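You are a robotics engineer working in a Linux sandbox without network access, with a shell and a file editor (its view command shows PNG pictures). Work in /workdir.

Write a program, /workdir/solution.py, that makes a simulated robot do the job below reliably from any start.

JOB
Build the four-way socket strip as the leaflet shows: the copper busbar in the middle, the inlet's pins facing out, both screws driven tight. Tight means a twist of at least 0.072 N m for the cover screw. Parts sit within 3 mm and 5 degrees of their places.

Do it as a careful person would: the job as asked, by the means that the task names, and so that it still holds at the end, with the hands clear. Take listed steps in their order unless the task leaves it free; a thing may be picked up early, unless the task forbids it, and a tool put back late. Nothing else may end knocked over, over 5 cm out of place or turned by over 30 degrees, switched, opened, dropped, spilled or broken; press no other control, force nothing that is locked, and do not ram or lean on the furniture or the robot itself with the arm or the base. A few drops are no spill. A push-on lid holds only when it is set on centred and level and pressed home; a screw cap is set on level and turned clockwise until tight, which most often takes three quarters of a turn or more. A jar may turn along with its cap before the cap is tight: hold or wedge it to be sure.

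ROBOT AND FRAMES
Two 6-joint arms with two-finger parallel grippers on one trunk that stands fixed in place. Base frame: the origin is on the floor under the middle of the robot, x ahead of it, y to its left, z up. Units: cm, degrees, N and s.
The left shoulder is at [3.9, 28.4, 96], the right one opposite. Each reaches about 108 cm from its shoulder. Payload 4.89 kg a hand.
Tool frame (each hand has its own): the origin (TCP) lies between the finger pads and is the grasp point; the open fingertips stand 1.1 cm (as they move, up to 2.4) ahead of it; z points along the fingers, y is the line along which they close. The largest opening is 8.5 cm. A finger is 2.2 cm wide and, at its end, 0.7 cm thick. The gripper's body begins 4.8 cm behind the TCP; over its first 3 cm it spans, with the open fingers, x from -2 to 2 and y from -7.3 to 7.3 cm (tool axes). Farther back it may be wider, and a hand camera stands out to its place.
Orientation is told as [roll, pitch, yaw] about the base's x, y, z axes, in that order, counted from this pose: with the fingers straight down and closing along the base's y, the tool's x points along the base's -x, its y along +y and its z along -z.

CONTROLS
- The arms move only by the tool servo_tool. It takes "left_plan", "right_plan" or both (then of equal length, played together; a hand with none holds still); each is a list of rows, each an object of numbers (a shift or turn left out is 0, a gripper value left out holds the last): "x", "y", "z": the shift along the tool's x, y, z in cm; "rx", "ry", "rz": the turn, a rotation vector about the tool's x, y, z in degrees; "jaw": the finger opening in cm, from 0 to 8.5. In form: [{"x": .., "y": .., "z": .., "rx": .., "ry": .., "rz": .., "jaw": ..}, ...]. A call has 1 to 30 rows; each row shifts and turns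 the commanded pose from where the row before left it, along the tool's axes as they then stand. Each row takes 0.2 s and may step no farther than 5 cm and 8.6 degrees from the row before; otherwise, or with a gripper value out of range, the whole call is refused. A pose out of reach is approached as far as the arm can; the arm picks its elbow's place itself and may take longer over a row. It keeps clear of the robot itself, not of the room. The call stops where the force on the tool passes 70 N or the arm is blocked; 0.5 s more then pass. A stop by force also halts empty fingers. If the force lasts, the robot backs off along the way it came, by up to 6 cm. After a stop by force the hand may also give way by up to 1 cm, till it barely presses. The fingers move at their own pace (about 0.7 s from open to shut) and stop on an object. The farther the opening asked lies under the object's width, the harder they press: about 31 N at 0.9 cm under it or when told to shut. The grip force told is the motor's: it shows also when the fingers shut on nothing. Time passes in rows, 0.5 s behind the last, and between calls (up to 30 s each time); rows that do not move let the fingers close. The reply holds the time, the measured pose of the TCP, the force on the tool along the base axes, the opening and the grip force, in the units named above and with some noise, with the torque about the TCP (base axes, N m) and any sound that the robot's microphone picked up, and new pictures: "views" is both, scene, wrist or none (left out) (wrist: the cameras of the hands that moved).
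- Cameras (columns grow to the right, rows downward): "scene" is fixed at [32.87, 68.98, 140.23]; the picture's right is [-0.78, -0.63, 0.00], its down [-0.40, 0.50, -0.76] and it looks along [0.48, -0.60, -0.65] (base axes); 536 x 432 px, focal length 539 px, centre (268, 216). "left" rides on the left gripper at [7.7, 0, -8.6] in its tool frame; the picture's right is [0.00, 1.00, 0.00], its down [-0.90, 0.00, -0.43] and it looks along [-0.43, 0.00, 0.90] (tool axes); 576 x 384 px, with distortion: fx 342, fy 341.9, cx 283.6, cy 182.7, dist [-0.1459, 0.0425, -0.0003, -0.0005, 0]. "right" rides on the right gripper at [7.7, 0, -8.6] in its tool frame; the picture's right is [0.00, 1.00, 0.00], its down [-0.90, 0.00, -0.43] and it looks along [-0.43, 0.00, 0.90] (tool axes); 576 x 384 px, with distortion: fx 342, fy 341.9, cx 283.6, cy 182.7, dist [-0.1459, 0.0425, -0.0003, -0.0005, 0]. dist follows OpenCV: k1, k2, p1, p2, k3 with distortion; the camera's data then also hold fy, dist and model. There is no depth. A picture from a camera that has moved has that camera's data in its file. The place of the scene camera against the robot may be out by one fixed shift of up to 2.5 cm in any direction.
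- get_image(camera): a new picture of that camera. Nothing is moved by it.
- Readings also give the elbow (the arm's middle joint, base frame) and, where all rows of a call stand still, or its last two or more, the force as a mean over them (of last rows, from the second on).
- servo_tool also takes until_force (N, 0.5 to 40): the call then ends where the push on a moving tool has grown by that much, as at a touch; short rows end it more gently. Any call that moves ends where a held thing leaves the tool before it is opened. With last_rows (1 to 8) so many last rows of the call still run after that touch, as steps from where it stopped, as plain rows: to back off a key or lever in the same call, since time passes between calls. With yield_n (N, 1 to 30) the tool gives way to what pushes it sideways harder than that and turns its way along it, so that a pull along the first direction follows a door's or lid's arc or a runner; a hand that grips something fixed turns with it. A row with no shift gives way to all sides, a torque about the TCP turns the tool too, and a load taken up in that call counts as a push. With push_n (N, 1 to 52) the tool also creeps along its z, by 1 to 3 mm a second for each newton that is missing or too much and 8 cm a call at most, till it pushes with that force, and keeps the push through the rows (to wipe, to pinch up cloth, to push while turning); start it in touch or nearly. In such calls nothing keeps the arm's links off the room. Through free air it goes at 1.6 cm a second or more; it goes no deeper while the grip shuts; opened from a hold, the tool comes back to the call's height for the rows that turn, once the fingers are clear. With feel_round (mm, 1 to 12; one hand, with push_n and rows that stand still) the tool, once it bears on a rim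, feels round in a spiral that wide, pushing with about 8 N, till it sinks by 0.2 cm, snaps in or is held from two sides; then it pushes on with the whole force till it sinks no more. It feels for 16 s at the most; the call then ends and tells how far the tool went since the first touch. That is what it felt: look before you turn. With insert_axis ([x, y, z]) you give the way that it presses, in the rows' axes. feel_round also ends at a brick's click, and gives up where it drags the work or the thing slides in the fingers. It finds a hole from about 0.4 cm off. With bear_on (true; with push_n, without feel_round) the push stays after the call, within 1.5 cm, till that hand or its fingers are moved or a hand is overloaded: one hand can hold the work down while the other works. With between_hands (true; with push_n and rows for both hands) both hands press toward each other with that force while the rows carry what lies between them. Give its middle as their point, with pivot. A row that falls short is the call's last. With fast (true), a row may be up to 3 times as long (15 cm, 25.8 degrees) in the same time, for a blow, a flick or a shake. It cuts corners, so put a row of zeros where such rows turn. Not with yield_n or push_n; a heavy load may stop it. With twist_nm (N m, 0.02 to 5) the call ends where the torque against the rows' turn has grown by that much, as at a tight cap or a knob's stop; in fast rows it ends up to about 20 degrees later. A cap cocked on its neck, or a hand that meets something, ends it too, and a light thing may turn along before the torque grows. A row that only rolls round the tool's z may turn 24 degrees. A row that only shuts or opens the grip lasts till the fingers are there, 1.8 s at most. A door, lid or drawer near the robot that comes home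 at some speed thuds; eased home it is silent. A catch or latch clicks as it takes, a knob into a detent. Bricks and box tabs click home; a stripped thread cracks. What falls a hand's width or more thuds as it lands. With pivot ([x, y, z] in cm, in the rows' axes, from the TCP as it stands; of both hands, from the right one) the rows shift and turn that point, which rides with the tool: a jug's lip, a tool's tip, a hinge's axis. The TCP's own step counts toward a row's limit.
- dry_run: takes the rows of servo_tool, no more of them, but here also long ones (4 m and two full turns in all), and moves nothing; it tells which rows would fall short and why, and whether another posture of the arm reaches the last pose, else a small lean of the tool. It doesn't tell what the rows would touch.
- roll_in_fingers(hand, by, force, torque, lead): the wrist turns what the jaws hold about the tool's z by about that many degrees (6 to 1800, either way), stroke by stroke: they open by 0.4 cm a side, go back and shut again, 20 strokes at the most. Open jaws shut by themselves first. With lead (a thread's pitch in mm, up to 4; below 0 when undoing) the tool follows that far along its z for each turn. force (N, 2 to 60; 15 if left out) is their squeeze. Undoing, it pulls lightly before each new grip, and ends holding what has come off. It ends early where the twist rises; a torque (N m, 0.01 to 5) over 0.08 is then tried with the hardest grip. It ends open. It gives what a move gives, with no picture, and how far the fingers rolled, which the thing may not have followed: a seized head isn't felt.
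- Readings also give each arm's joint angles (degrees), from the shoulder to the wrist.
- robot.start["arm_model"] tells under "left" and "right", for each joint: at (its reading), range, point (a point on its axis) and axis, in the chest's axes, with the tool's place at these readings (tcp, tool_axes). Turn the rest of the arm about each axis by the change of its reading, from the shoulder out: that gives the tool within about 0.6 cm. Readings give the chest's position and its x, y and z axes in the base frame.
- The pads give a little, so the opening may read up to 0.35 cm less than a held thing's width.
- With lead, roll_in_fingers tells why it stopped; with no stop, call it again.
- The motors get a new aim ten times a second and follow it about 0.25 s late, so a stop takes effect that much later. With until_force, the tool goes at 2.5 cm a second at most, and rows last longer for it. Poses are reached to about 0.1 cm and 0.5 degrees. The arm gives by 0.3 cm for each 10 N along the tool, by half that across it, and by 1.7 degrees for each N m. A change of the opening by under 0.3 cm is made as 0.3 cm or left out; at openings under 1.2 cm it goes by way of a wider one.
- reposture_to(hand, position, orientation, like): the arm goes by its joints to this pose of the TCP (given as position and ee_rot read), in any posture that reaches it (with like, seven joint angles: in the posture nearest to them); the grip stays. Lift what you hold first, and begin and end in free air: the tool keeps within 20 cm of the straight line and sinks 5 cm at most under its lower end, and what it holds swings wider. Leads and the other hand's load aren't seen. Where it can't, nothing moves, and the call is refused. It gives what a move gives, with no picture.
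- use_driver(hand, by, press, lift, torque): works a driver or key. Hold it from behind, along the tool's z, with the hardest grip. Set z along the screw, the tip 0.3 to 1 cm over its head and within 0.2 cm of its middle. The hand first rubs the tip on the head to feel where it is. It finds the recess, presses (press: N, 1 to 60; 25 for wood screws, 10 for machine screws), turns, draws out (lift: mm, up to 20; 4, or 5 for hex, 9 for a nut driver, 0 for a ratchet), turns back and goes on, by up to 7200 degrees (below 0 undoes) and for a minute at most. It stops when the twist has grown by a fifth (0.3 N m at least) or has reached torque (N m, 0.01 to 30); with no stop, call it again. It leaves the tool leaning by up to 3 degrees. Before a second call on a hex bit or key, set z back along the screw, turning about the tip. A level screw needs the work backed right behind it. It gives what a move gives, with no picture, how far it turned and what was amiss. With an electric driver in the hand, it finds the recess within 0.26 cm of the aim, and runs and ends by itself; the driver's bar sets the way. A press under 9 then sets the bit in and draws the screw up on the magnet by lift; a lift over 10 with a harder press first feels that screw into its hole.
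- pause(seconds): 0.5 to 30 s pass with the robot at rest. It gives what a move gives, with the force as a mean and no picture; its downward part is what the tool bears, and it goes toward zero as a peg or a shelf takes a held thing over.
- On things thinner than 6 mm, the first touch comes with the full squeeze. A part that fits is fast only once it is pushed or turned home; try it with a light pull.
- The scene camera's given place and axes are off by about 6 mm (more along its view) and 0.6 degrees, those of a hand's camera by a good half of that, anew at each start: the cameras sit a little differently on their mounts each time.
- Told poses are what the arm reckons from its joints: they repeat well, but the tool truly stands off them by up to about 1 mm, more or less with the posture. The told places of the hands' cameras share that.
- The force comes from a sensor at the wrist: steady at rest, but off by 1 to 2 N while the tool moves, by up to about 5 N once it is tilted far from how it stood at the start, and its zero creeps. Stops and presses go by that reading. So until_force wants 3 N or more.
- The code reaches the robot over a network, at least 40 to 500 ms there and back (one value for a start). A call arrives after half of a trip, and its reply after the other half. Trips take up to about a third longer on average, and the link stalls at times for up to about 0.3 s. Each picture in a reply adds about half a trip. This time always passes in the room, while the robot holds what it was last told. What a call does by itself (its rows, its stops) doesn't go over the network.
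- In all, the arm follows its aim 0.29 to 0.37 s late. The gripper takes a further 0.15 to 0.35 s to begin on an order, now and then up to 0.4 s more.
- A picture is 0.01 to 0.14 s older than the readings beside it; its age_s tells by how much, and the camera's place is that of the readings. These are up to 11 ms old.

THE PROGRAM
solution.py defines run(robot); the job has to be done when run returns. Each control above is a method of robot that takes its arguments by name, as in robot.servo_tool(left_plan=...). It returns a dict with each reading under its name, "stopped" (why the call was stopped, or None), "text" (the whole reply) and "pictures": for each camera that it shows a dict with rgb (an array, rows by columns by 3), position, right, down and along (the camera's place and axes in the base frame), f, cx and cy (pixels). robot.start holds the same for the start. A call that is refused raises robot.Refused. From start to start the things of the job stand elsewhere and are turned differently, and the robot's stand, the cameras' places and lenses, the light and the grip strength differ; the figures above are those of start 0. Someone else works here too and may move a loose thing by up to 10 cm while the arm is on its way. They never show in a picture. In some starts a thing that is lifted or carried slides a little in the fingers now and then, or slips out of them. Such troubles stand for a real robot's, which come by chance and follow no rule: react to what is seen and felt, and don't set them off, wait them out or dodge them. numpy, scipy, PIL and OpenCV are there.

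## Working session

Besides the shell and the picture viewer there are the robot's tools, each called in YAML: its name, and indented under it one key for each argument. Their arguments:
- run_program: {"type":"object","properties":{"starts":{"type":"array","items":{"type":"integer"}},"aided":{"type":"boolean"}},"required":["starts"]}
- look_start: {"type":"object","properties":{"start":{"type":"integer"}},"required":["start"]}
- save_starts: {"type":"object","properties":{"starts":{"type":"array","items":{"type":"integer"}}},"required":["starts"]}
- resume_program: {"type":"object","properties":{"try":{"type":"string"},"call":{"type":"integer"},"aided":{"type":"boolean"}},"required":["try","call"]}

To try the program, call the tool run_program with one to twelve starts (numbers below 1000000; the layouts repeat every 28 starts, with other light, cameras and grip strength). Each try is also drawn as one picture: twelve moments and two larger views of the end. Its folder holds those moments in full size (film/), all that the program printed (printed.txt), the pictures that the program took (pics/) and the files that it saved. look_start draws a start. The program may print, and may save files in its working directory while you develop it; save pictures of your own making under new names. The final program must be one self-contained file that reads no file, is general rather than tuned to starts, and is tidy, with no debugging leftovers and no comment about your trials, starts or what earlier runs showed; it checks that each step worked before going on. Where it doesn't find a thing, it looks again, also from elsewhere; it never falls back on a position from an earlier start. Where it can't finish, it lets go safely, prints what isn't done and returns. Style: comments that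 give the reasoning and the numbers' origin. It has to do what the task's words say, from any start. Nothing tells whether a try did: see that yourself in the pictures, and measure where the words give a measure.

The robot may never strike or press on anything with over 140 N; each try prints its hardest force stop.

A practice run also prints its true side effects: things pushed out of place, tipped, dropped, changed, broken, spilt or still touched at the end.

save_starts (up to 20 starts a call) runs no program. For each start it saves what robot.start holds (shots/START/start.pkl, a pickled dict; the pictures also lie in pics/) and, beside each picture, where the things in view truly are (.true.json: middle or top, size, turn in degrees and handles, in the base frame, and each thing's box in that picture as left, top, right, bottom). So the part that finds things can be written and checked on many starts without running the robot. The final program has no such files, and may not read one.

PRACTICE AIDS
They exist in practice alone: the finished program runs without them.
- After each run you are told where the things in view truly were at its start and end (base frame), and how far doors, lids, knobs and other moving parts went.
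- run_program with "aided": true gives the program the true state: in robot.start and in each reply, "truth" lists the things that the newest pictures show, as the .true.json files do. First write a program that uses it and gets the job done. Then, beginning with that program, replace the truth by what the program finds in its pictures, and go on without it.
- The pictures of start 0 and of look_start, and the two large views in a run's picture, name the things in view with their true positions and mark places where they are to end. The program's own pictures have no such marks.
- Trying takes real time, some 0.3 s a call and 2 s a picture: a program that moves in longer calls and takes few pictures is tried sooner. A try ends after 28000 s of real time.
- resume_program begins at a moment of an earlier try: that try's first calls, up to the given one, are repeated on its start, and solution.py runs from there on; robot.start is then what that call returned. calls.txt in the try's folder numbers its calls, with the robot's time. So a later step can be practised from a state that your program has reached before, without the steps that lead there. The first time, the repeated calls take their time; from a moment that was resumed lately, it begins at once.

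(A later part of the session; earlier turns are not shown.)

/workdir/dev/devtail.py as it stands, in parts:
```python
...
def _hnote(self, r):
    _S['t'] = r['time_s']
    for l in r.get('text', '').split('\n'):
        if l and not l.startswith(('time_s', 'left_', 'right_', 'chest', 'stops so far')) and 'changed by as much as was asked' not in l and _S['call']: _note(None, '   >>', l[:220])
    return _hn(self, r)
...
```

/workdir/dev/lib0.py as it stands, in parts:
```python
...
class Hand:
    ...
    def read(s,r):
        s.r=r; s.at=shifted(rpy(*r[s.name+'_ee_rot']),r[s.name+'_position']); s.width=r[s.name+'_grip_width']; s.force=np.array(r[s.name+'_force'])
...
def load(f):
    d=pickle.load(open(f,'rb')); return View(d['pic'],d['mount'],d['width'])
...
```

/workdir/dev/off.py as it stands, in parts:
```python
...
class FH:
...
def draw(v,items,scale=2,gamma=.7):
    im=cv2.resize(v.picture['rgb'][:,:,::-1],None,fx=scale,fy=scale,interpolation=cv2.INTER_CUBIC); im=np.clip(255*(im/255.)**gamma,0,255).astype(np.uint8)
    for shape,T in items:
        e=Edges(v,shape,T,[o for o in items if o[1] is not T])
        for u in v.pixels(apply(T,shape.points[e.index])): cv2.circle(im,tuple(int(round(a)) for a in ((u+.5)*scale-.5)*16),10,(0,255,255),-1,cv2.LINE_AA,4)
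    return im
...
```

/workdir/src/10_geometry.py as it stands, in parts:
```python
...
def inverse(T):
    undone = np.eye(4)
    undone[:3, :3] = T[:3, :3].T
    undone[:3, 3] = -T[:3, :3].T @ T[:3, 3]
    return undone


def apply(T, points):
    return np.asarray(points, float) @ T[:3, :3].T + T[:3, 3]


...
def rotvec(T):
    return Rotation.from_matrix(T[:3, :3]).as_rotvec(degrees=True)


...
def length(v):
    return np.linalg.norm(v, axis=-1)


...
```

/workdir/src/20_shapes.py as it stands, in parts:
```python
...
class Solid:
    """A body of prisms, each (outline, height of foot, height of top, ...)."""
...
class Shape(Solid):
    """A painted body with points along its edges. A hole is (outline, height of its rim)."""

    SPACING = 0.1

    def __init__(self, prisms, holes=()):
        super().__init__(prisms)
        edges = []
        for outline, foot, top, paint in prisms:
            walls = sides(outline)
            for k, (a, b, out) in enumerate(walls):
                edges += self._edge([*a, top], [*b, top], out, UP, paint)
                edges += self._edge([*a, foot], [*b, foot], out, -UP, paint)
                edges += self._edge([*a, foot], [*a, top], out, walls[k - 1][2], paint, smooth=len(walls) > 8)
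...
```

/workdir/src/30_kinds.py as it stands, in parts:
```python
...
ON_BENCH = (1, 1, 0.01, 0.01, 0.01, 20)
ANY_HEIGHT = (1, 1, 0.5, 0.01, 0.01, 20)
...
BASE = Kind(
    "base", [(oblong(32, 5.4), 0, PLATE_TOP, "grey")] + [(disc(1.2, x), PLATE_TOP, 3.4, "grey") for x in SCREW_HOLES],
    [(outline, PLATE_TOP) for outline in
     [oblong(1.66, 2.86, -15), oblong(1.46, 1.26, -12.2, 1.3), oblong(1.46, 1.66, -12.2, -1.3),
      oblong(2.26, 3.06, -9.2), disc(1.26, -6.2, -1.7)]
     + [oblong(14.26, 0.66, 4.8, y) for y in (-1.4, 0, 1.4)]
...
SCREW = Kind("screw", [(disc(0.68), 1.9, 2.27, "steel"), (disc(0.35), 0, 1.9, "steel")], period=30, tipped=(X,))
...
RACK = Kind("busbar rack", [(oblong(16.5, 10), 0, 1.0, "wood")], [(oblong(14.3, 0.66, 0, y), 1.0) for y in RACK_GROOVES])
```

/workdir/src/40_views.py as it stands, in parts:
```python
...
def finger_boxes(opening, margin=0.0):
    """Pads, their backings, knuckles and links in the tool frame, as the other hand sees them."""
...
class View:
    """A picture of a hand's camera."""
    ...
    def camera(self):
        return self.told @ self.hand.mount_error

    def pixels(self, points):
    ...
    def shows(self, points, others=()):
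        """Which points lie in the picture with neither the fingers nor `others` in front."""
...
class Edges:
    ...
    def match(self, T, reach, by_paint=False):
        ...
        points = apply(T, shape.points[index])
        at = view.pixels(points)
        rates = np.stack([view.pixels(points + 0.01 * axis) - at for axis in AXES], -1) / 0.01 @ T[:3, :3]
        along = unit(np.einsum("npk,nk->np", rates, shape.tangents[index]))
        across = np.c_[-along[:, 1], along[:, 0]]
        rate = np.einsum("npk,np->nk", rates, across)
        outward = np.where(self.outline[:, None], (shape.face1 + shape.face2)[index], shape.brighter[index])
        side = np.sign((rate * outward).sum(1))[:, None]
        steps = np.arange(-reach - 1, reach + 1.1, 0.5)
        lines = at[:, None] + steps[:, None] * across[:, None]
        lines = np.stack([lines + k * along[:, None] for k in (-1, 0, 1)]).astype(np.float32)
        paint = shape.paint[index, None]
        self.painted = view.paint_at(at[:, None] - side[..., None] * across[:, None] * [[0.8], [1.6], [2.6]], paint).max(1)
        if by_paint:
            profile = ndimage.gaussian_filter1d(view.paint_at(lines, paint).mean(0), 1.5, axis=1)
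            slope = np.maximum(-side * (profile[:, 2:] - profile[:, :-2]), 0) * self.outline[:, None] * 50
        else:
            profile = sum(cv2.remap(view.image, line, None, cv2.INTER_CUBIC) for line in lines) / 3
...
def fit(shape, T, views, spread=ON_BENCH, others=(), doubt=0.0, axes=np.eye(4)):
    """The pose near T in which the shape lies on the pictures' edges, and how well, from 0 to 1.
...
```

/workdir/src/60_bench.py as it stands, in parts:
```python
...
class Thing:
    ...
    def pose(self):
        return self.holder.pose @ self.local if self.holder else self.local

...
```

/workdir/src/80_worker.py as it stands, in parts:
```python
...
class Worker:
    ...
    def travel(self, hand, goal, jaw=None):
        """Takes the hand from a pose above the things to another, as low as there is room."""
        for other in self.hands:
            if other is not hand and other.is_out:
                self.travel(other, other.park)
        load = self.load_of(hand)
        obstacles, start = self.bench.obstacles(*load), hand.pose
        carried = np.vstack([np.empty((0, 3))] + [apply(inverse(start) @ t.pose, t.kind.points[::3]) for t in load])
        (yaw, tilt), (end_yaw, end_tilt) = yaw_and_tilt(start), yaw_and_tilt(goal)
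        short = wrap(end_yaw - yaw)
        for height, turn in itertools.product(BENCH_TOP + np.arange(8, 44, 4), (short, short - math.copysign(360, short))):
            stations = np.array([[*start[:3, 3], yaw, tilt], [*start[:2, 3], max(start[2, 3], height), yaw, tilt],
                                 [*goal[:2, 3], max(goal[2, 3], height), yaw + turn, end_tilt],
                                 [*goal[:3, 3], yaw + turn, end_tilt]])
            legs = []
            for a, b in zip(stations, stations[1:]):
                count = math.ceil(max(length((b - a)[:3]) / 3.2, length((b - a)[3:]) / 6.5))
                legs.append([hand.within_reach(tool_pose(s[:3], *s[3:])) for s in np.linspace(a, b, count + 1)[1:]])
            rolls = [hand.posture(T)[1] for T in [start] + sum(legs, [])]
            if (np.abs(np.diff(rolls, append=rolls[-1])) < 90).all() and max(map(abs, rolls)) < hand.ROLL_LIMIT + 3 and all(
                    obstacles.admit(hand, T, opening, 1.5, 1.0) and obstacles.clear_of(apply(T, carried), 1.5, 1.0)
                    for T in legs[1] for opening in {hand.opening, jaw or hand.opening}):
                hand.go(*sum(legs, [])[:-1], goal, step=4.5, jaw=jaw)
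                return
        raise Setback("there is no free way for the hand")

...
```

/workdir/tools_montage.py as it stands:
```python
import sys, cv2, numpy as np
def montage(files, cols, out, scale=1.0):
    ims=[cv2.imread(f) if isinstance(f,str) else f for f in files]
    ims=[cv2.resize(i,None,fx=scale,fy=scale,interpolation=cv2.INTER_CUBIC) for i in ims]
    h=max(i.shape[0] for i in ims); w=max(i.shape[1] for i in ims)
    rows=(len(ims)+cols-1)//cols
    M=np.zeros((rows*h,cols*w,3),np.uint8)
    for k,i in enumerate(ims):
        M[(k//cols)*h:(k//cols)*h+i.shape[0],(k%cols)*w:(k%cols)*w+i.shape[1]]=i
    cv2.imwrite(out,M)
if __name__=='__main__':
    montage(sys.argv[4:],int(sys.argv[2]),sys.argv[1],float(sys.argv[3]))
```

run_program:
  starts: [0,3]

```text
start 0: the program ran to its end; ended at 0 s after 0 calls; force stops 0; side effects: none; picture: runs/015_start0/film.png
truly, at the start (base frame, cm): strip base middle [76.9, 6.6, 75.7], turned -95.0 degrees; brass busbar middle [64.5, 37.6, 75.2], turned -92.0 degrees; copper busbar middle [85.8, 28.8, 74.8], turned 176.0 degrees; brass busbar middle [68.1, 37.6, 75.2], turned -92.0 degrees; socket insert middle [80.8, 46.0, 75.1], turned 136.0 degrees; safety shutter middle [67.9, -41.9, 74.5], turned -32.0 degrees; socket insert middle [84.9, 36.0, 75.1], turned 180.0 degrees; safety shutter middle [62.6, 7.9, 74.5], turned -84.0 degrees; socket insert middle [68.8, 16.4, 75.1], turned 10.0 degrees; safety shutter middle [105.0, -25.4, 74.5], turned -93.0 degrees; socket insert middle [94.5, 35.2, 75.1], turned -29.0 degrees; safety shutter middle [76.5, -22.0, 74.5], turned -64.0 degrees; power inlet middle [69.5, -35.9, 75.2], turned -32.0 degrees; overload cutout middle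 [81.6, -24.0, 75.8], turned 178.0 degrees; surge block middle [62.7, -6.9, 75.1], turned 127.0 degrees; rocker unit middle [61.2, -27.6, 75.9], turned -62.0 degrees
truly, at the end (base frame, cm): strip base middle [76.9, 6.6, 75.7], turned -95.0 degrees; brass busbar middle [64.5, 37.6, 75.2], turned -92.0 degrees; copper busbar middle [85.8, 28.8, 74.8], turned 176.0 degrees; brass busbar middle [68.1, 37.6, 75.2], turned -92.0 degrees; socket insert middle [80.8, 46.0, 75.1], turned 136.0 degrees; safety shutter middle [67.9, -41.9, 74.5], turned -32.0 degrees; socket insert middle [84.9, 36.0, 75.1], turned 180.0 degrees; safety shutter middle [62.6, 7.9, 74.5], turned -84.0 degrees; socket insert middle [68.8, 16.4, 75.1], turned 10.0 degrees; safety shutter middle [105.0, -25.4, 74.5], turned -93.0 degrees; socket insert middle [94.5, 35.2, 75.1], turned -29.0 degrees; safety shutter middle [76.5, -22.0, 74.5], turned -64.0 degrees; power inlet middle [69.5, -35.9, 75.2], turned -32.0 degrees; overload cutout middle [81.6, -24.0, 75.8], turned 178.0 degrees; surge block middle [62.7, -6.9, 75.1], turned 127.0 degrees; rocker unit middle [61.2, -27.6, 75.9], turned -62.0 degrees
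other is not hand and other.is_out:
                             ^^^^^^^^^^^^
  File "solution.py", line 661, in is_out
    return length(self.pose[:3, 3] - self.park[:3, 3]) > 5
           ~~~~~~^^^^^^^^^^^^^^^^^^^^^^^^^^^^^^^^^^^^^
  File "solution.py", line 78, in length
    return np.linalg.norm(v, axis=-1)
           ~~~~~~~~~~~~~~^^^^^^^^^^^^
RecursionError: maximum recursion depth exceeded

end 0.0 0 0

start 3: the program ran to its end; ended at 0 s after 0 calls; force stops 0; side effects: none; picture: runs/015_start3/film.png
truly, at the start (base frame, cm): strip base middle [76.9, -21.5, 75.7], turned -89.0 degrees; brass busbar middle [74.5, 12.0, 75.2], turned -71.0 degrees; copper busbar middle [81.3, 14.4, 75.2], turned -71.0 degrees; brass busbar middle [77.9, 13.2, 75.2], turned -71.0 degrees; socket insert middle [65.6, 2.1, 75.1], turned 160.0 degrees; safety shutter middle [67.6, -30.3, 74.5], turned 114.0 degrees; socket insert middle [91.7, 9.4, 75.1], turned 4.0 degrees; safety shutter middle [101.1, -36.5, 74.5], turned -52.0 degrees; socket insert middle [65.3, -6.1, 75.1], turned -17.0 degrees; safety shutter middle [66.8, -62.6, 74.5], turned -139.0 degrees; socket insert middle [64.2, 23.6, 75.1], turned 38.0 degrees; safety shutter middle [62.1, -36.6, 74.5], turned -54.0 degrees; power inlet middle [60.7, -28.0, 75.2], turned -77.0 degrees; overload cutout middle [81.4, -41.0, 75.8], turned 29.0 degrees; surge block middle [69.6, -40.9, 75.1], turned 37.0 degrees; rocker unit middle [76.1, -46.0, 75.9], turned 10.0 degrees
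truly, at the end (base frame, cm): strip base middle [76.9, -21.5, 75.7], turned -89.0 degrees; brass busbar middle [74.5, 12.0, 75.2], turned -71.0 degrees; copper busbar middle [81.3, 14.4, 75.2], turned -71.0 degrees; brass busbar middle [77.9, 13.2, 75.2], turned -71.0 degrees; socket insert middle [65.6, 2.1, 75.1], turned 160.0 degrees; safety shutter middle [67.6, -30.3, 74.5], turned 114.0 degrees; socket insert middle [91.7, 9.4, 75.1], turned 4.0 degrees; safety shutter middle [101.1, -36.5, 74.5], turned -52.0 degrees; socket insert middle [65.3, -6.1, 75.1], turned -17.0 degrees; safety shutter middle [66.8, -62.6, 74.5], turned -139.0 degrees; socket insert middle [64.2, 23.6, 75.1], turned 38.0 degrees; safety shutter middle [62.1, -36.6, 74.5], turned -54.0 degrees; power inlet middle [60.7, -28.0, 75.2], turned -77.0 degrees; overload cutout middle [81.4, -41.0, 75.8], turned 29.0 degrees; surge block middle [69.6, -40.9, 75.1], turned 37.0 degrees; rocker unit middle [76.1, -46.0, 75.9], turned 10.0 degrees
other is not hand and other.is_out:
                             ^^^^^^^^^^^^
  File "solution.py", line 661, in is_out
    return length(self.pose[:3, 3] - self.park[:3, 3]) > 5
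           ~~~~~~^^^^^^^^^^^^^^^^^^^^^^^^^^^^^^^^^^^^^
  File "solution.py", line 78, in length
    return np.linalg.norm(v, axis=-1)
           ~~~~~~~~~~~~~~^^^^^^^^^^^^
RecursionError: maximum recursion depth exceeded

end 0.0 0 0
```

```bash
cd /workdir && python3 - <<'EOF'
p='/workdir/src/80_worker.py'; s=open(p).read()
s=s.replace("if other is not hand and other.is_out:","if other is not hand and other.is_out and goal is not hand.park:")
open(p,'w').write(s)
EOF
cat src/*.py dev/devtail.py > solution.py
```

```text
(no output)
```

run_program:
  starts: [0]

```text
start 0: the program ran to its end; ended at 714 s after 287 calls; force stops 0; side effects: way surge is still touched; picture: runs/016_start0/film.png
truly, at the start (base frame, cm): strip base middle [76.9, 6.6, 75.7], turned -95.0 degrees; brass busbar middle [64.5, 37.6, 75.2], turned -92.0 degrees; copper busbar middle [85.8, 28.8, 74.8], turned 176.0 degrees; brass busbar middle [68.1, 37.6, 75.2], turned -92.0 degrees; socket insert middle [80.8, 46.0, 75.1], turned 136.0 degrees; safety shutter middle [67.9, -41.9, 74.5], turned -32.0 degrees; socket insert middle [84.9, 36.0, 75.1], turned 180.0 degrees; safety shutter middle [62.6, 7.9, 74.5], turned -84.0 degrees; socket insert middle [68.8, 16.4, 75.1], turned 10.0 degrees; safety shutter middle [105.0, -25.4, 74.5], turned -93.0 degrees; socket insert middle [94.5, 35.2, 75.1], turned -29.0 degrees; safety shutter middle [76.5, -22.0, 74.5], turned -64.0 degrees; power inlet middle [69.5, -35.9, 75.2], turned -32.0 degrees; overload cutout middle [81.6, -24.0, 75.8], turned 178.0 degrees; surge block middle [62.7, -6.9, 75.1], turned 127.0 degrees; rocker unit middle [61.2, -27.6, 75.9], turned -62.0 degrees
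truly, at the end (base frame, cm): strip base middle [76.6, 6.6, 75.7], turned -95.0 degrees; socket insert middle [75.6, -4.7, 75.5], turned 85.0 degrees; safety shutter middle [75.6, -4.7, 76.9], turned 85.0 degrees; socket insert middle [76.4, 4.0, 75.5], turned 85.0 degrees; safety shutter middle [76.8, 8.4, 76.9], turned -95.0 degrees; socket insert middle [76.8, 8.4, 75.5], turned 85.0 degrees; safety shutter middle [76.0, -0.4, 76.9], turned -95.0 degrees; socket insert middle [76.0, -0.4, 75.5], turned -95.0 degrees; safety shutter middle [76.5, 4.0, 76.9], turned -96.0 degrees; surge block middle [79.1, 18.7, 80.0], turned 85.0 degrees; rocker unit middle [61.2, -27.6, 75.9], turned -62.0 degrees; pilot lens middle [68.6, -17.5, 75.8], turned 27.0 degrees; strip cover middle [88.0, 6.1, 75.5], turned 88.0 degrees; bar holder middle [68.1, 37.6, 74.5], turned -92.0 degrees; leaflet middle [108.0, 1.6, 87.3], turned -90.0 degrees; cross screwdriver middle [79.1, -39.0, 81.9], turned -98.0 degrees
in
    hand.go(raised(self.aim_at(part, holder, seat), 2.2))
                   ~~~~~~~~~~~^^^^^^^^^^^^^^^^^^^^
  File "solution.py", line 1239, in aim_at
    self.measure_held(part, view)
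    ~~~~~~~~~~~~~~~~~^^^^^^^^^^^^
  File "solution.py", line 1147, in measure_held
    raise Setback(f"the {thing.kind.name} is not seen in the jaws")
<run_path>.Setback: the surge block is not seen in the jaws

end 713.3 287 68
```

```bash
cd /workdir; cut -c1-170 runs/016_start0/log.txt | head -75
```

```text
3s c1 p0    >> right joints allow a turn about the tool's z of: [200.0, -140.0]
6s c2 p0    >> left joints allow a turn about the tool's z of: [160.0, -180.0]
9s c4 p1    >> left joints allow a turn about the tool's z of: [190.0, -150.0]
13s c6 p2    >> left joints allow a turn about the tool's z of: [190.0, -160.0]
16s c8 p3    >> left joints allow a turn about the tool's z of: [170.0, -180.0]
21s c10 p4    >> left joints allow a turn about the tool's z of: [140.0, -200.0]
24s c11 p4    >> right joints allow a turn about the tool's z of: [190.0, -160.0]
27s c13 p5    >> right joints allow a turn about the tool's z of: [160.0, -180.0]
31s c15 p6    >> right joints allow a turn about the tool's z of: [160.0, -180.0]
34s c17 p7    >> right joints allow a turn about the tool's z of: [180.0, -160.0]
64s c19 p8    >> right joints allow a turn about the tool's z of: [330.0, -10.0]
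69s c21 p9    >> right joints allow a turn about the tool's z of: [270.0, -70.0]
72s c23 p10    >> right joints allow a turn about the tool's z of: [220.0, -130.0]
76s c25 p11    >> right joints allow a turn about the tool's z of: [150.0, -190.0]
80s c27 p12    >> right joints allow a turn about the tool's z of: [80.0, -260.0]
84s c29 p13    >> right joints allow a turn about the tool's z of: [30.0, -310.0]
84s c30 p14 calibrated right 0.90 [-0.17 0.18 -0.62 | 0.1 -0.3 -0.2] [76.98 6.50 74.00 | -0.0 -0.0 -95.3]
91s c31 p14    >> right joints allow a turn about the tool's z of: [200.0, -140.0]
96s c32 p14    >> left joints allow a turn about the tool's z of: [60.0, -280.0]
100s c34 p15    >> left joints allow a turn about the tool's z of: [130.0, -210.0]
104s c36 p16    >> left joints allow a turn about the tool's z of: [180.0, -160.0]
108s c38 p17    >> left joints allow a turn about the tool's z of: [230.0, -110.0]
112s c40 p18    >> left joints allow a turn about the tool's z of: [300.0, -40.0]
115s c42 p19    >> left joints allow a turn about the tool's z of: [330.0, -10.0]
115s c43 p20 calibrated left 0.91 [0.31 0.07 0.16 | -0.2 0.2 0.2] [76.83 6.57 74.00 | 0.0 0.0 -95.3]
115s c43 p20 missing []
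115s c43 p20 plan brass busbar left tool[0.0, -0.0, 3.12] open 2.2 goal[75.1, 1.9, 77.5] yt[85.0, 0.0]
149s c44 p20    >> left joints allow a turn about the tool's z of: [250.0, -90.0]
149s c45 p21 confirm brass busbar 0.78 [-0.06 -0.02 -0.07 | -0.0 -0.0 0.0]
151s c46 p21    >> left joints allow a turn about the tool's z of: [250.0, -90.0]
154s c47 p21    >> left joints allow a turn about the tool's z of: [250.0, -90.0]
156s c48 p21    >> left joints allow a turn about the tool's z of: [250.0, -90.0]
158s c49 p21    >> left joints allow a turn about the tool's z of: [250.0, -90.0]
158s c49 p21 gripped brass busbar 0.16 0.22 [-0.03 0.05 -0.02 | 0.2 -0.2 0.0]
160s c50 p21    >> left joints allow a turn about the tool's z of: [250.0, -90.0]
164s c51 p21    >> left joints allow a turn about the tool's z of: [280.0, -70.0]
164s c52 p22 confirm base 0.98 [0.00 -0.13 0.00 | -0.0 0.0 -0.1]
164s c52 p22 held brass busbar 0.55 [0.02 -0.00 0.01 | 0.2 -0.5 0.1] 0.55
166s c53 p22    >> left joints allow a turn about the tool's z of: [280.0, -70.0]
168s c54 p22    >> left joints allow a turn about the tool's z of: [280.0, -70.0]
168s c55 p23 confirm base 0.94 [0.01 0.01 -0.00 | -0.0 0.0 -0.0]
168s c55 p23 held brass busbar 0.64 [0.00 0.00 0.01 | 0.2 -0.2 0.0] 0.70
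171s c56 p23    >> left joints allow a turn about the tool's z of: [280.0, -70.0]
171s c56 p23 settled [0.01 -0.01 -0.01 | -0.1 0.0 -0.3]
176s c57 p23    >> left joints allow a turn about the tool's z of: [280.0, -70.0]
176s c57 p23 touch gap [0.03 -0.00 0.02 | -0.1 0.0 -0.3] [0.1, -0.5, 1.1]
180s c58 p23    >> left joints allow a turn about the tool's z of: [280.0, -70.0]
180s c58 p23 pushed [0.04 0.01 0.04 | -0.0 -0.3 -0.3] [-6.0, 2.5, 21.9]
182s c59 p23    >> left joints allow a turn about the tool's z of: [280.0, -70.0]
184s c60 p23    >> left joints allow a turn about the tool's z of: [280.0, -70.0]
184s c61 p24 seated 0.65 [-0.00 0.08 -0.11 | -0.0 -0.0 0.2]
184s c61 p24 plan brass busbar left tool[0.0, -0.0, 3.27] open 2.2 goal[77.8, 1.6, 77.7] yt[85.0, 0.0]
189s c62 p24    >> left joints allow a turn about the tool's z of: [250.0, -90.0]
189s c63 p25 confirm brass busbar 0.65 [-0.06 -0.02 -0.02 | -0.0 -0.0 -0.0]
191s c64 p25    >> left joints allow a turn about the tool's z of: [250.0, -90.0]
194s c65 p25    >> left joints allow a turn about the tool's z of: [250.0, -90.0]
196s c66 p25    >> left joints allow a turn about the tool's z of: [250.0, -90.0]
198s c67 p25    >> left joints allow a turn about the tool's z of: [250.0, -90.0]
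198s c67 p25 gripped brass busbar 0.16 0.22 [-0.07 0.01 0.03 | -0.1 -0.0 0.0]
200s c68 p25    >> left joints allow a turn about the tool's z of: [250.0, -90.0]
204s c69 p25    >> left joints allow a turn about the tool's z of: [280.0, -70.0]
204s c70 p26 confirm base 0.89 [0.01 -0.08 0.00 | -0.0 -0.0 0.2]
204s c70 p26 held brass busbar 0.61 [0.03 0.01 0.01 | 0.3 -0.5 -0.1] 0.63
206s c71 p26    >> left joints allow a turn about the tool's z of: [280.0, -70.0]
208s c72 p26    >> left joints allow a turn about the tool's z of: [280.0, -70.0]
208s c73 p27 confirm base 0.84 [-0.01 0.01 0.00 | 0.0 -0.0 0.0]
208s c73 p27 held brass busbar 0.72 [0.09 0.02 0.02 | 0.4 -1.0 -0.1] 0.72
211s c74 p27    >> left joints allow a turn about the tool's z of: [280.0, -70.0]
211s c74 p27 settled [-0.02 -0.02 -0.04 | 0.2 -0.1 -0.1]
216s c75 p27    >> left joints allow a turn about the tool's z of: [280.0, -70.0]
216s c75 p27 touch gap [0.05 0.02 0.12 | 0.3 -0.5 -0.1] [0.7, -0.5, 1.2]
220s c76 p27    >> left joints allow a turn about the tool's z of: [280.0, -70.0]
220s c76 p27 pushed [0.04 -0.05 0.09 | 0.5 -0.5 -0.1] [-4.5, 3.5, 23.1]
222s c77 p27    >> left joints allow a turn about the tool's z of: [280.0, -70.0]
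224s c78 p27    >> left joints allow a turn about the tool's z of: [280.0, -70.0]
```

```bash
cd /workdir && sed -i "s/and 'changed by as much as was asked' not in l/and 'changed by as much as was asked' not in l and 'joints allow' not in l/" dev/devtail.py; grep -v 'joints allow' runs/016_start0/log.txt | sed -n '22,200p' | grep -v 'confirm base\|settled\| plan ' | cut -d' ' -f3- | cut -c1-150
```

```text
p27 touch gap [0.05 0.02 0.12 | 0.3 -0.5 -0.1] [0.7, -0.5, 1.2]
p27 pushed [0.04 -0.05 0.09 | 0.5 -0.5 -0.1] [-4.5, 3.5, 23.1]
p28 seated 0.78 [0.01 0.00 -0.12 | -0.0 -0.0 -0.1]
p29 confirm copper busbar 0.79 [-0.03 0.09 -0.13 | 0.0 0.0 0.2]
p29 gripped copper busbar 0.16 0.22 [-0.06 0.01 -0.07 | 0.2 0.1 0.0]
p30 held copper busbar 0.57 [0.01 0.01 0.02 | 0.3 -0.5 -0.1] 0.61
p31 held copper busbar 0.63 [0.02 0.02 0.02 | 0.3 -0.4 -0.1] 0.70
p31 touch gap [0.03 0.04 0.22 | -0.1 -0.7 0.0] [0.3, 0.5, 0.8]
p31 pushed [0.02 0.07 0.23 | -0.3 -0.7 0.0] [-6.5, 3.8, 23.8]
p32 seated 0.82 [0.01 -0.02 -0.17 | 0.0 0.0 -0.1]
p33 confirm insert 0.61 [-0.02 0.02 -0.00 | 0.0 0.0 -0.1]
p33 gripped insert 4.68 4.70 [-0.08 0.03 0.02 | 0.3 -0.2 -0.0]
p34 held insert 0.46 [0.14 -0.01 0.03 | -0.0 0.1 -0.1] 0.47
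p35 held insert 0.42 [-0.02 -0.00 0.02 | -0.0 0.1 -0.0] 0.30
p35 touch gap [-0.00 -0.02 -0.62 | -0.1 -0.0 0.0] [-0.1, -0.3, 1.6]
p35    >> the left tool went since the first touch: [-0.07, 0.15, -0.69]
p35    >> stopped in row 3 (left hand): it sank and bears again, or is held from two sides; the commanded pose is now the measured one
p35 felt [0.13 -0.07 0.06 | 0.1 0.3 -0.1] [-1.0, 1.1, 2.1]
p35 pushed [0.13 -0.04 0.07 | -0.0 0.3 -0.1] [-1.2, 0.1, 4.2]
p36 seated 0.52 [-0.12 -0.04 0.12 | -0.0 0.0 -0.1]
p37 confirm insert 0.48 [-0.04 -0.08 -0.00 | 0.0 0.0 -0.0]
p37 gripped insert 4.72 4.70 [-0.01 -0.01 0.04 | -0.3 0.1 -0.5]
p38 held insert 0.49 [0.04 -0.00 0.03 | -0.0 0.4 0.0] 0.53
p39 held insert 0.50 [-0.01 -0.00 0.01 | -0.0 0.0 -0.0] 0.52
p39 touch gap [-0.01 0.02 -0.63 | 0.1 -0.2 -0.1] [-0.1, 0.0, 1.2]
p39    >> the left tool went since the first touch: [-0.08, 0.17, -0.68]
p39    >> stopped in row 3 (left hand): it sank and bears again, or is held from two sides; the commanded pose is now the measured one
p39 felt [0.16 -0.05 0.07 | 0.2 0.4 0.3] [1.0, 0.7, 2.1]
p39 pushed [0.15 -0.03 0.08 | 0.2 0.4 0.4] [-6.1, 3.4, 23.3]
p40 seated 0.73 [0.01 -0.10 -0.22 | 0.0 -0.0 -0.1]
p41 confirm insert 0.58 [-0.11 0.04 -0.00 | 0.0 0.0 0.3]
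p41 gripped insert 4.72 4.70 [-0.02 -0.02 0.04 | -0.1 -0.2 0.3]
p42 held insert 0.27 [0.17 -0.00 0.03 | -0.1 0.0 0.2] 0.51
p43 held insert 0.37 [-0.02 -0.01 -0.00 | -0.1 -0.0 0.2] 0.37
p43 touch gap [0.04 -0.06 0.07 | -0.5 -0.2 -0.0] [-0.1, 0.3, 1.1]
p43 pushed [0.07 -0.10 0.10 | -0.2 -0.2 -0.0] [-5.6, 4.2, 21.6]
p44 seated 0.69 [0.04 -0.04 -0.10 | 0.0 -0.0 -0.0]
p45 confirm insert 0.47 [-0.07 0.02 -0.00 | -0.0 0.0 0.0]
p45 gripped insert 4.68 4.70 [0.03 0.04 -0.01 | -0.2 0.0 0.0]
p46 held insert 0.25 [0.11 -0.01 -0.01 | -0.0 -0.4 0.0] 0.56
p47 held insert 0.38 [-0.00 -0.00 -0.00 | -0.0 -0.4 0.1] 0.38
p47 touch gap [-0.00 -0.05 -0.63 | -0.1 0.1 0.2] [-0.2, -0.3, 1.5]
p47    >> the left tool went since the first touch: [-0.13, -0.33, -0.71]
p47    >> stopped in row 3 (left hand): it sank and bears again, or is held from two sides; the commanded pose is now the measured one
p47 felt [0.33 0.03 0.10 | 0.1 -0.6 -0.2] [-0.5, 0.6, 1.8]
p47 pushed [0.34 0.02 0.11 | 0.1 -0.5 -0.1] [-5.7, 3.4, 23.0]
p48 seated 0.47 [0.03 0.06 -0.13 | 0.0 0.0 0.3]
p49 confirm shutter 0.68 [-0.01 -0.04 0.00 | 0.0 -0.0 0.2]
p49 gripped shutter 3.00 3.00 [0.04 -0.01 -0.07 | -0.4 0.2 -0.0]
p50 held shutter 0.53 [0.00 -0.01 0.00 | -0.1 1.5 0.1] 0.50
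p51 held shutter 0.82 [-0.02 -0.00 -0.02 | -0.0 0.7 0.0] 0.78
p51 touch gap [0.02 0.01 -0.04 | 0.1 -0.2 0.3] [0.1, 1.1, 1.7]
p51 pushed [0.00 0.05 -0.01 | 0.1 0.2 0.3] [-3.1, 4.3, 21.8]
p52 seated 0.95 [0.00 -0.01 0.06 | -0.0 0.0 0.1]
p53 confirm shutter 0.73 [-0.01 -0.00 -0.00 | 0.0 -0.0 1.1]
p53 gripped shutter 3.00 3.00 [-0.00 -0.07 -0.00 | -0.0 -0.0 0.1]
p54 held shutter 0.87 [-0.06 -0.04 0.02 | -0.0 1.5 -0.0] 0.92
p55 held shutter 0.67 [0.10 -0.01 -0.00 | -0.0 -1.5 -0.0] 0.90
p55 touch gap [-0.06 -0.06 -0.02 | -0.2 -0.1 0.2] [-0.1, 0.2, 1.0]
p55 pushed [-0.08 -0.04 0.01 | -0.1 0.4 -0.0] [-7.8, -2.4, 22.4]
p56 seated 0.97 [0.00 0.12 -0.01 | -0.0 -0.0 0.1]
p56 relay shutter right tool[-0.18, 0.31, 2.86] open 6.6 goal[62.9, -20.3, 76.9] yt[45.0, -25.0]
p57 confirm shutter 0.65 [-0.00 0.02 -0.00 | 0.0 0.0 2.9]
p57 gripped shutter 2.76 2.60 [0.09 0.00 0.21 | -0.5 -0.1 0.0]
p58 held shutter 0.23 [-0.10 -0.04 0.00 | -0.1 -0.2 0.1] 0.29
p58 set down 0.07
p59 confirm shutter 0.66 [-0.34 -0.08 -0.00 | -0.0 -0.0 -8.2]
p59 gripped shutter 3.00 3.00 [-0.02 0.01 -0.00 | 0.1 0.1 -0.1]
p60 held shutter 0.48 [-0.21 0.00 0.02 | 0.0 0.4 -0.0] 0.49
p61 held shutter 0.65 [-0.00 0.00 0.02 | 0.0 -0.3 -0.0] 0.69
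p61 touch gap [-0.02 0.02 0.04 | -0.2 -0.2 -0.0] [0.5, -0.3, 1.1]
p61 pushed [-0.03 0.01 0.05 | -0.2 -0.1 -0.0] [-5.4, -3.3, 23.1]
p62 seated 0.93 [-0.09 -0.08 -0.13 | 0.0 -0.0 0.1]
p63 confirm shutter 0.67 [0.04 0.05 -0.00 | -0.0 0.0 0.2]
p63 gripped shutter 3.00 3.00 [0.02 0.05 0.11 | 0.1 0.4 0.0]
p64 held shutter 0.43 [0.01 -0.04 0.03 | -0.0 0.5 -0.0] 0.38
p65 held shutter 0.51 [0.01 -0.00 0.01 | 0.0 -0.5 -0.0] 0.59
p65 touch gap [-0.04 -0.01 0.04 | -0.1 0.1 -0.2] [0.5, -0.5, 1.1]
p65 pushed [-0.03 -0.02 0.06 | 0.0 -0.2 -0.2] [-6.0, -4.5, 24.2]
p66 seated 0.49 [-0.21 0.09 -0.15 | -0.0 -0.0 0.5]
p67 confirm surge block 0.63 [0.19 0.06 -0.00 | 0.0 -0.0 -1.3]
p67 gripped surge block 1.20 1.20 [-0.00 0.02 0.01 | -0.0 -0.0 0.1]
p68 held surge block 0.12 [0.09 -0.00 0.00 | -0.0 -0.2 0.0] 0.15
p68 Traceback (most recent call last):
File "solution.py", line 1318, in run
  try: _run(_R(robot))
       ~~~~^^^^^^^^^^^
File "solution.py", line 1273, in run
  Assembly(robot).work()
  ~~~~~~~~~~~~~~~~~~~~^^
File "solution.py", line 1269, in work
  self.fit_part(kind, self.base, pose((x, y, POCKET_FLOOR)))
  ~~~~~~~~~~~~~^^^^^^^^^^^^^^^^^^^^^^^^^^^^^^^^^^^^^^^^^^^^^
File "solution.py", line 1231, in fit_part
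  self.push_in(part, holder, inverse(holder.pose) @ grasp.goal)
  ~~~~~~~~~~~~^^^^^^^^^^^^^^^^^^^^^^^^^^^^^^^^^^^^^^^^^^^^^^^^^
File "solution.py", line 1245, in push_in
  hand.go(raised(self.aim_at(part, holder, seat), 2.2))
                 ~~~~~~~~~~~^^^^^^^^^^^^^^^^^^^^
File "solution.py", line 1239, in aim_at
  self.measure_held(part, view)
  ~~~~~~~~~~~~~~~~~^^^^^^^^^^^^
File "solution.py", line 1147, in measure_held
  raise Setback(f"the {thing.kind.name} is not seen in the jaws")
surge block is not seen in the jaws
```

```bash
cd /workdir && cat >> dev/off.py <<'EOF'
KN={k.name:k for k in list(globals().values()) if isinstance(k,Kind)}
def rv(run,n):
    d=pickle.load(open(glob.glob(f'/workdir/runs/{run}/v{n:03d}.pkl')[0],'rb')); pic=d['pic']; pic['rgb']=cv2.imdecode(pic['rgb'],1)
    H=FH(d['hand'],d['err'],d['opening']); H.told_mount=d['mount']; v=View(pic,H)
    v.things=[(KN[n],T) for n,T,h in d['things']]; v.held=[v.things[i] for i,t in enumerate(d['things']) if t[2]]
    return v
def zoom(v,p,items,half=60,scale=3,gamma=.6):
    u=(v.pixels(np.array(p,float))+.5)*scale-.5
    return cv2.getRectSubPix(draw(v,items,scale,gamma),(2*half*scale,2*half*scale),(float(u[0]),float(u[1])))
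EOF
cat > dev/t4.py <<'EOF'
exec(open('/workdir/dev/off.py').read())
ims=[]
for n in (34,46,60,68):
    v=rv('016_start0',n); k,T=v.held[0]; p=apply(T,k.middle)
    ims+=[zoom(v,p,[],95,2),zoom(v,p,v.held,95,2)]
montage(ims,4,'/workdir/tmp/m.png')
EOF
python3 dev/t4.py
```

```text
(no output)
```

View /workdir/tmp/m.png

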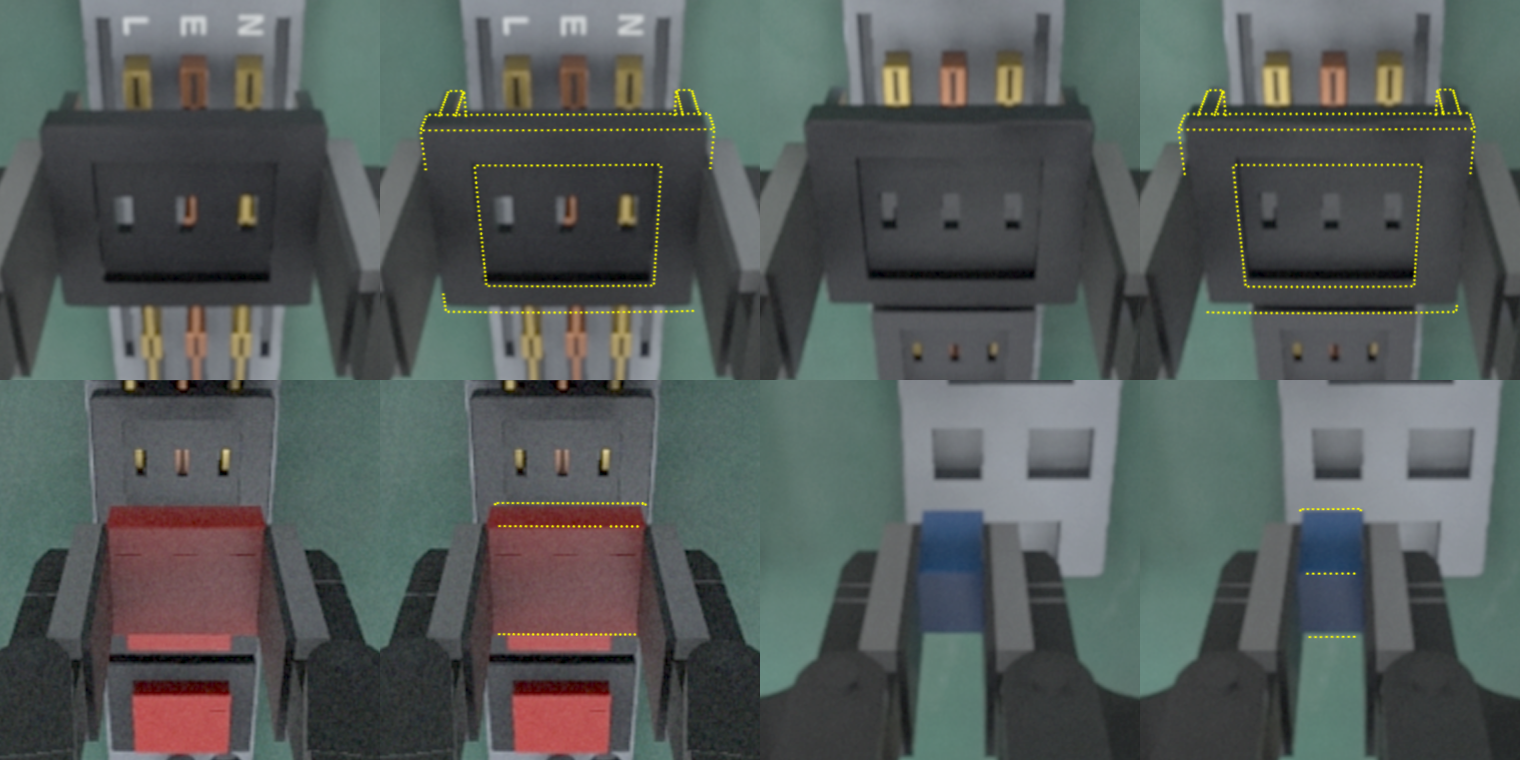

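```bash
cd /workdir && cat > dev/t5.py <<'EOF'
exec(open('/workdir/dev/off.py').read())
def f6(T): return ' '.join(f'{x:5.2f}' for x in T[:3,3])+' |'+' '.join(f'{x:4.1f}' for x in rotvec(T))
for n in (33,37,41,45,49,53,63,67):
    v=rv('016_start0',n); k,T=min(v.things,key=lambda t:length(t[1][:2,3]-v.tool[:2,3])+100*(t[0] in(BASE,)))
    oth=[o for o in v.things if o[1] is not T]
    A,qa=fit(k,T,[v],ON_BENCH,oth,.5); A,qa=fit(k,A,[v],ON_BENCH,oth); B,qb=fit(k,A,[v],ANY_HEIGHT,oth); B,qb=fit(k,B,[v],ANY_HEIGHT,oth)
    print(n,v.hand.name,k.name,f'bench q{qa:.2f} zfree q{qb:.2f}',f6(inverse(v.tool)@B@inverse(A)@v.tool))
    for m in (n+1,n+2):
        v=rv('016_start0',m)
        if m==n+1: k,T=v.held[0]; loc=inverse(v.tool)@T
        T=v.tool@loc; oth=[o for o in v.things if o[1] is not v.held[0][1]]; v.fingers=Solid(finger_boxes(v.hand.opening+.3,0.1))
        B=T
        for i in range(3): B,q=fit(k,B,[v],(.5,.1,.5,.3,.3,.3),oth,.3*(i==0),v.tool)
        Tb=[t for kk,t in v.things if kk is BASE][0]; oth=[o for o in v.things if o[0] is not BASE]
        A,qa=fit(BASE,Tb,[v],ON_BENCH,oth); C,qc=fit(BASE,A,[v],(1,1,1,1,1,1),oth)
        print('    held',f'q{q:.2f}',f6(inverse(v.tool)@pose(B[:3,3]-T[:3,3])@v.tool)[:18],' base free',f'{qa:.2f} {qc:.2f}',f6(inverse(A)@C))
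        if n==67: break
EOF
python3 dev/t5.py
```

```text
33 left insert bench q0.61 zfree q0.64 -0.04 -0.00  0.10 |-0.0 -0.0 -0.0
    held q0.43  0.01 -0.06  0.12   base free 0.89 0.89  0.01  0.00 -0.02 | 0.1 -0.1  0.0
    held q0.42  0.00 -0.06  0.13   base free 0.89 0.90  0.01 -0.00 -0.02 |-0.0 -0.1  0.0
37 left insert bench q0.48 zfree q0.51 -0.08 -0.02  0.17 |-0.0  0.0  0.1
    held q0.48 -0.11 -0.06  0.14   base free 0.83 0.83  0.01  0.00 -0.01 | 0.0  0.0 -0.0
    held q0.47 -0.08 -0.06  0.12   base free 0.87 0.84  0.01 -0.00 -0.00 | 0.1  0.0  0.0
41 left insert bench q0.58 zfree q0.60 -0.04 -0.01  0.10 |-0.0 -0.0 -0.1
    held q0.44  0.02  0.04  0.07   base free 0.30 0.32 -0.02 -0.00 -0.07 |-0.3  0.8 -0.0
    held q0.32 -0.00  0.03  0.07   base free 0.69 0.70 -0.00  0.02  0.10 | 0.2  0.5 -0.1
45 left insert bench q0.47 zfree q0.53 -0.06 -0.01  0.14 | 0.0  0.0  0.0
    held q0.48  0.10  0.04  0.09   base free 0.62 0.62  0.01 -0.01 -0.06 |-0.1 -0.4  0.0
    held q0.31  0.07  0.04  0.10   base free 0.71 0.81 -0.00  0.06  0.37 |-0.3  1.5 -0.3
49 left shutter bench q0.59 zfree q0.60  0.04  0.00 -0.10 |-0.0  0.0  0.1
    held q0.45 -0.12 -0.10  0.15   base free 0.50 0.52  0.03  0.01 -0.06 |-0.1 -0.1  0.1
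    held q0.62 -0.09 -0.11  0.11   base free 0.85 0.86  0.01 -0.00 -0.03 | 0.0 -0.1  0.0
53 right shutter bench q0.73 zfree q0.78 -0.05  0.00  0.11 |-0.0 -0.0  0.1
    held q0.76 -0.06  0.18  0.19   base free 0.73 0.74  0.03 -0.03 -0.24 |-0.6 -0.6  0.0
    held q0.70 -0.07  0.18  0.21   base free 0.78 0.82  0.02 -0.01 -0.08 |-0.2 -0.3  0.0
63 right shutter bench q0.60 zfree q0.60  0.01  0.00 -0.04 |-0.0  0.0 -0.0
    held q0.16  1.13  0.13 -1.81   base free 0.79 0.87 -0.02  0.01  0.14 | 0.1  0.9 -0.0
    held q0.37  0.07 -0.10  0.21   base free 0.71 0.72 -0.03 -0.00 -0.02 |-0.3  0.6 -0.1
67 left surge block bench q0.63 zfree q0.65 -0.13 -0.01  0.28 |-0.0 -0.0 -0.0
    held q0.08 -0.31  0.03  0.47   base free 0.94 0.94 -0.01 -0.01 -0.05 |-0.2  0.3 -0.0
```

```bash
cd /workdir && python3 - <<'EOF'
p='/workdir/src/40_views.py'; s=open(p).read()
s=s.replace('''        steps = np.arange(-reach - 1, reach + 1.1, 0.5)
''','''        # A rounded edge's outline lies inside that of a sharp one.
        inset = sum(np.abs((rate * face[index]).sum(1)) for face in (shape.face1, shape.face2)) - length(rate)
        at = at - (shape.rounding * inset * (self.outline & ~shape.smooth[index]))[:, None] * side * across
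        steps = np.arange(-reach - 1, reach + 1.1, 0.5)
''')
open(p,'w').write(s)
p='/workdir/src/20_shapes.py'; s=open(p).read()
s=s.replace("    SPACING = 0.1\n","    SPACING = 0.1\n    rounding = 0.1\n")
open(p,'w').write(s)
EOF
cat > dev/t5.py <<'EOF'
exec(open('/workdir/dev/off.py').read())
R={}
def add(k,T,v,oth):
    for r in (0,.05,.1,.15,.2,.3):
        k.rounding=r
        A,qa=fit(k,T,[v],ON_BENCH,oth,.4); A,qa=fit(k,A,[v],ON_BENCH,oth); B,qb=fit(k,A,[v],ANY_HEIGHT,oth); B,qb=fit(k,B,[v],ANY_HEIGHT,oth)
        R.setdefault(k.name,{}).setdefault(r,[]).append((qa,B[2,3]-A[2,3]))
for n in list(range(9,22))+[25,29,33,37,41,45,49,53,57,59,63,67]:
    v=rv('016_start0',n); v.hand.mount_error=rv('016_start0',21 if v.hand.name=='left' else 53).hand.mount_error
    things=rv('016_start0',max(n,21)).things
    for k,T in things:
        if length(T[:3,3]-v.camera[:3,3])<27 and v.shows(apply(T,k.hull)).mean()>(.9 if k.radius<5 else .4) and not k is SCREW and T[2,3]<74.2+.4*('bus' in k.name):
            if 'busbar' in k.name and k is not RACK: T=T.copy(); T[2,3]=74.4 if T[2,3]>74.2 else 74
            add(k,T,v,[o for o in things if o[1] is not T and o[0] is not k])
for n,d in R.items(): print(f'{n:16s}',len(d[0]),'  '.join(f'{r}: {np.mean(x,0)[0]:.2f} {np.median(x,0)[1]:+.2f}' for r,x in d.items()))
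EOF
python3 dev/t5.py
```

```text
base             12 0: 0.82 +0.00  0.05: 0.87 +0.01  0.1: 0.86 +0.03  0.15: 0.85 +0.03  0.2: 0.82 +0.03  0.3: 0.76 +0.03
cover            4 0: 0.80 +0.16  0.05: 0.73 +0.24  0.1: 0.68 +0.31  0.15: 0.64 +0.40  0.2: 0.59 +0.49  0.3: 0.51 +0.56
surge block      2 0: 0.64 -0.32  0.05: 0.67 -0.11  0.1: 0.69 +0.12  0.15: 0.64 +0.33  0.2: 0.52 +0.53  0.3: 0.51 +0.75
copper busbar    5 0: 0.41 -0.05  0.05: 0.42 -0.03  0.1: 0.43 +0.00  0.15: 0.44 +0.00  0.2: 0.40 +0.00  0.3: 0.38 +0.00
insert           9 0: 0.50 -0.14  0.05: 0.56 -0.08  0.1: 0.56 -0.02  0.15: 0.56 +0.05  0.2: 0.53 +0.11  0.3: 0.48 +0.24
busbar rack      2 0: 0.58 -0.23  0.05: 0.62 -0.20  0.1: 0.65 -0.17  0.15: 0.68 -0.12  0.2: 0.69 -0.08  0.3: 0.69 -0.03
brass busbar     7 0: 0.50 -0.07  0.05: 0.51 -0.05  0.1: 0.52 -0.04  0.15: 0.51 +0.00  0.2: 0.50 +0.00  0.3: 0.48 +0.05
shutter          5 0: 0.65 -0.11  0.05: 0.73 -0.02  0.1: 0.75 +0.10  0.15: 0.75 +0.20  0.2: 0.66 +0.33  0.3: 0.53 +0.58
screw block      1 0: 0.64 +0.27  0.05: 0.56 +0.12  0.1: 0.54 +0.18  0.15: 0.52 +0.13  0.2: 0.51 +0.07  0.3: 0.37 +0.82
pilot lens       2 0: 0.48 -0.26  0.05: 0.48 -0.18  0.1: 0.49 -0.08  0.15: 0.49 +0.05  0.2: 0.49 +0.01  0.3: 0.48 +0.19
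rocker           1 0: 0.47 +0.06  0.05: 0.48 +0.18  0.1: 0.49 +0.27  0.15: 0.48 +0.12  0.2: 0.47 +0.09  0.3: 0.46 +0.33
inlet            1 0: 0.55 -0.15  0.05: 0.58 +0.01  0.1: 0.57 +0.16  0.15: 0.55 +0.30  0.2: 0.53 +0.42  0.3: 0.45 +0.69
```

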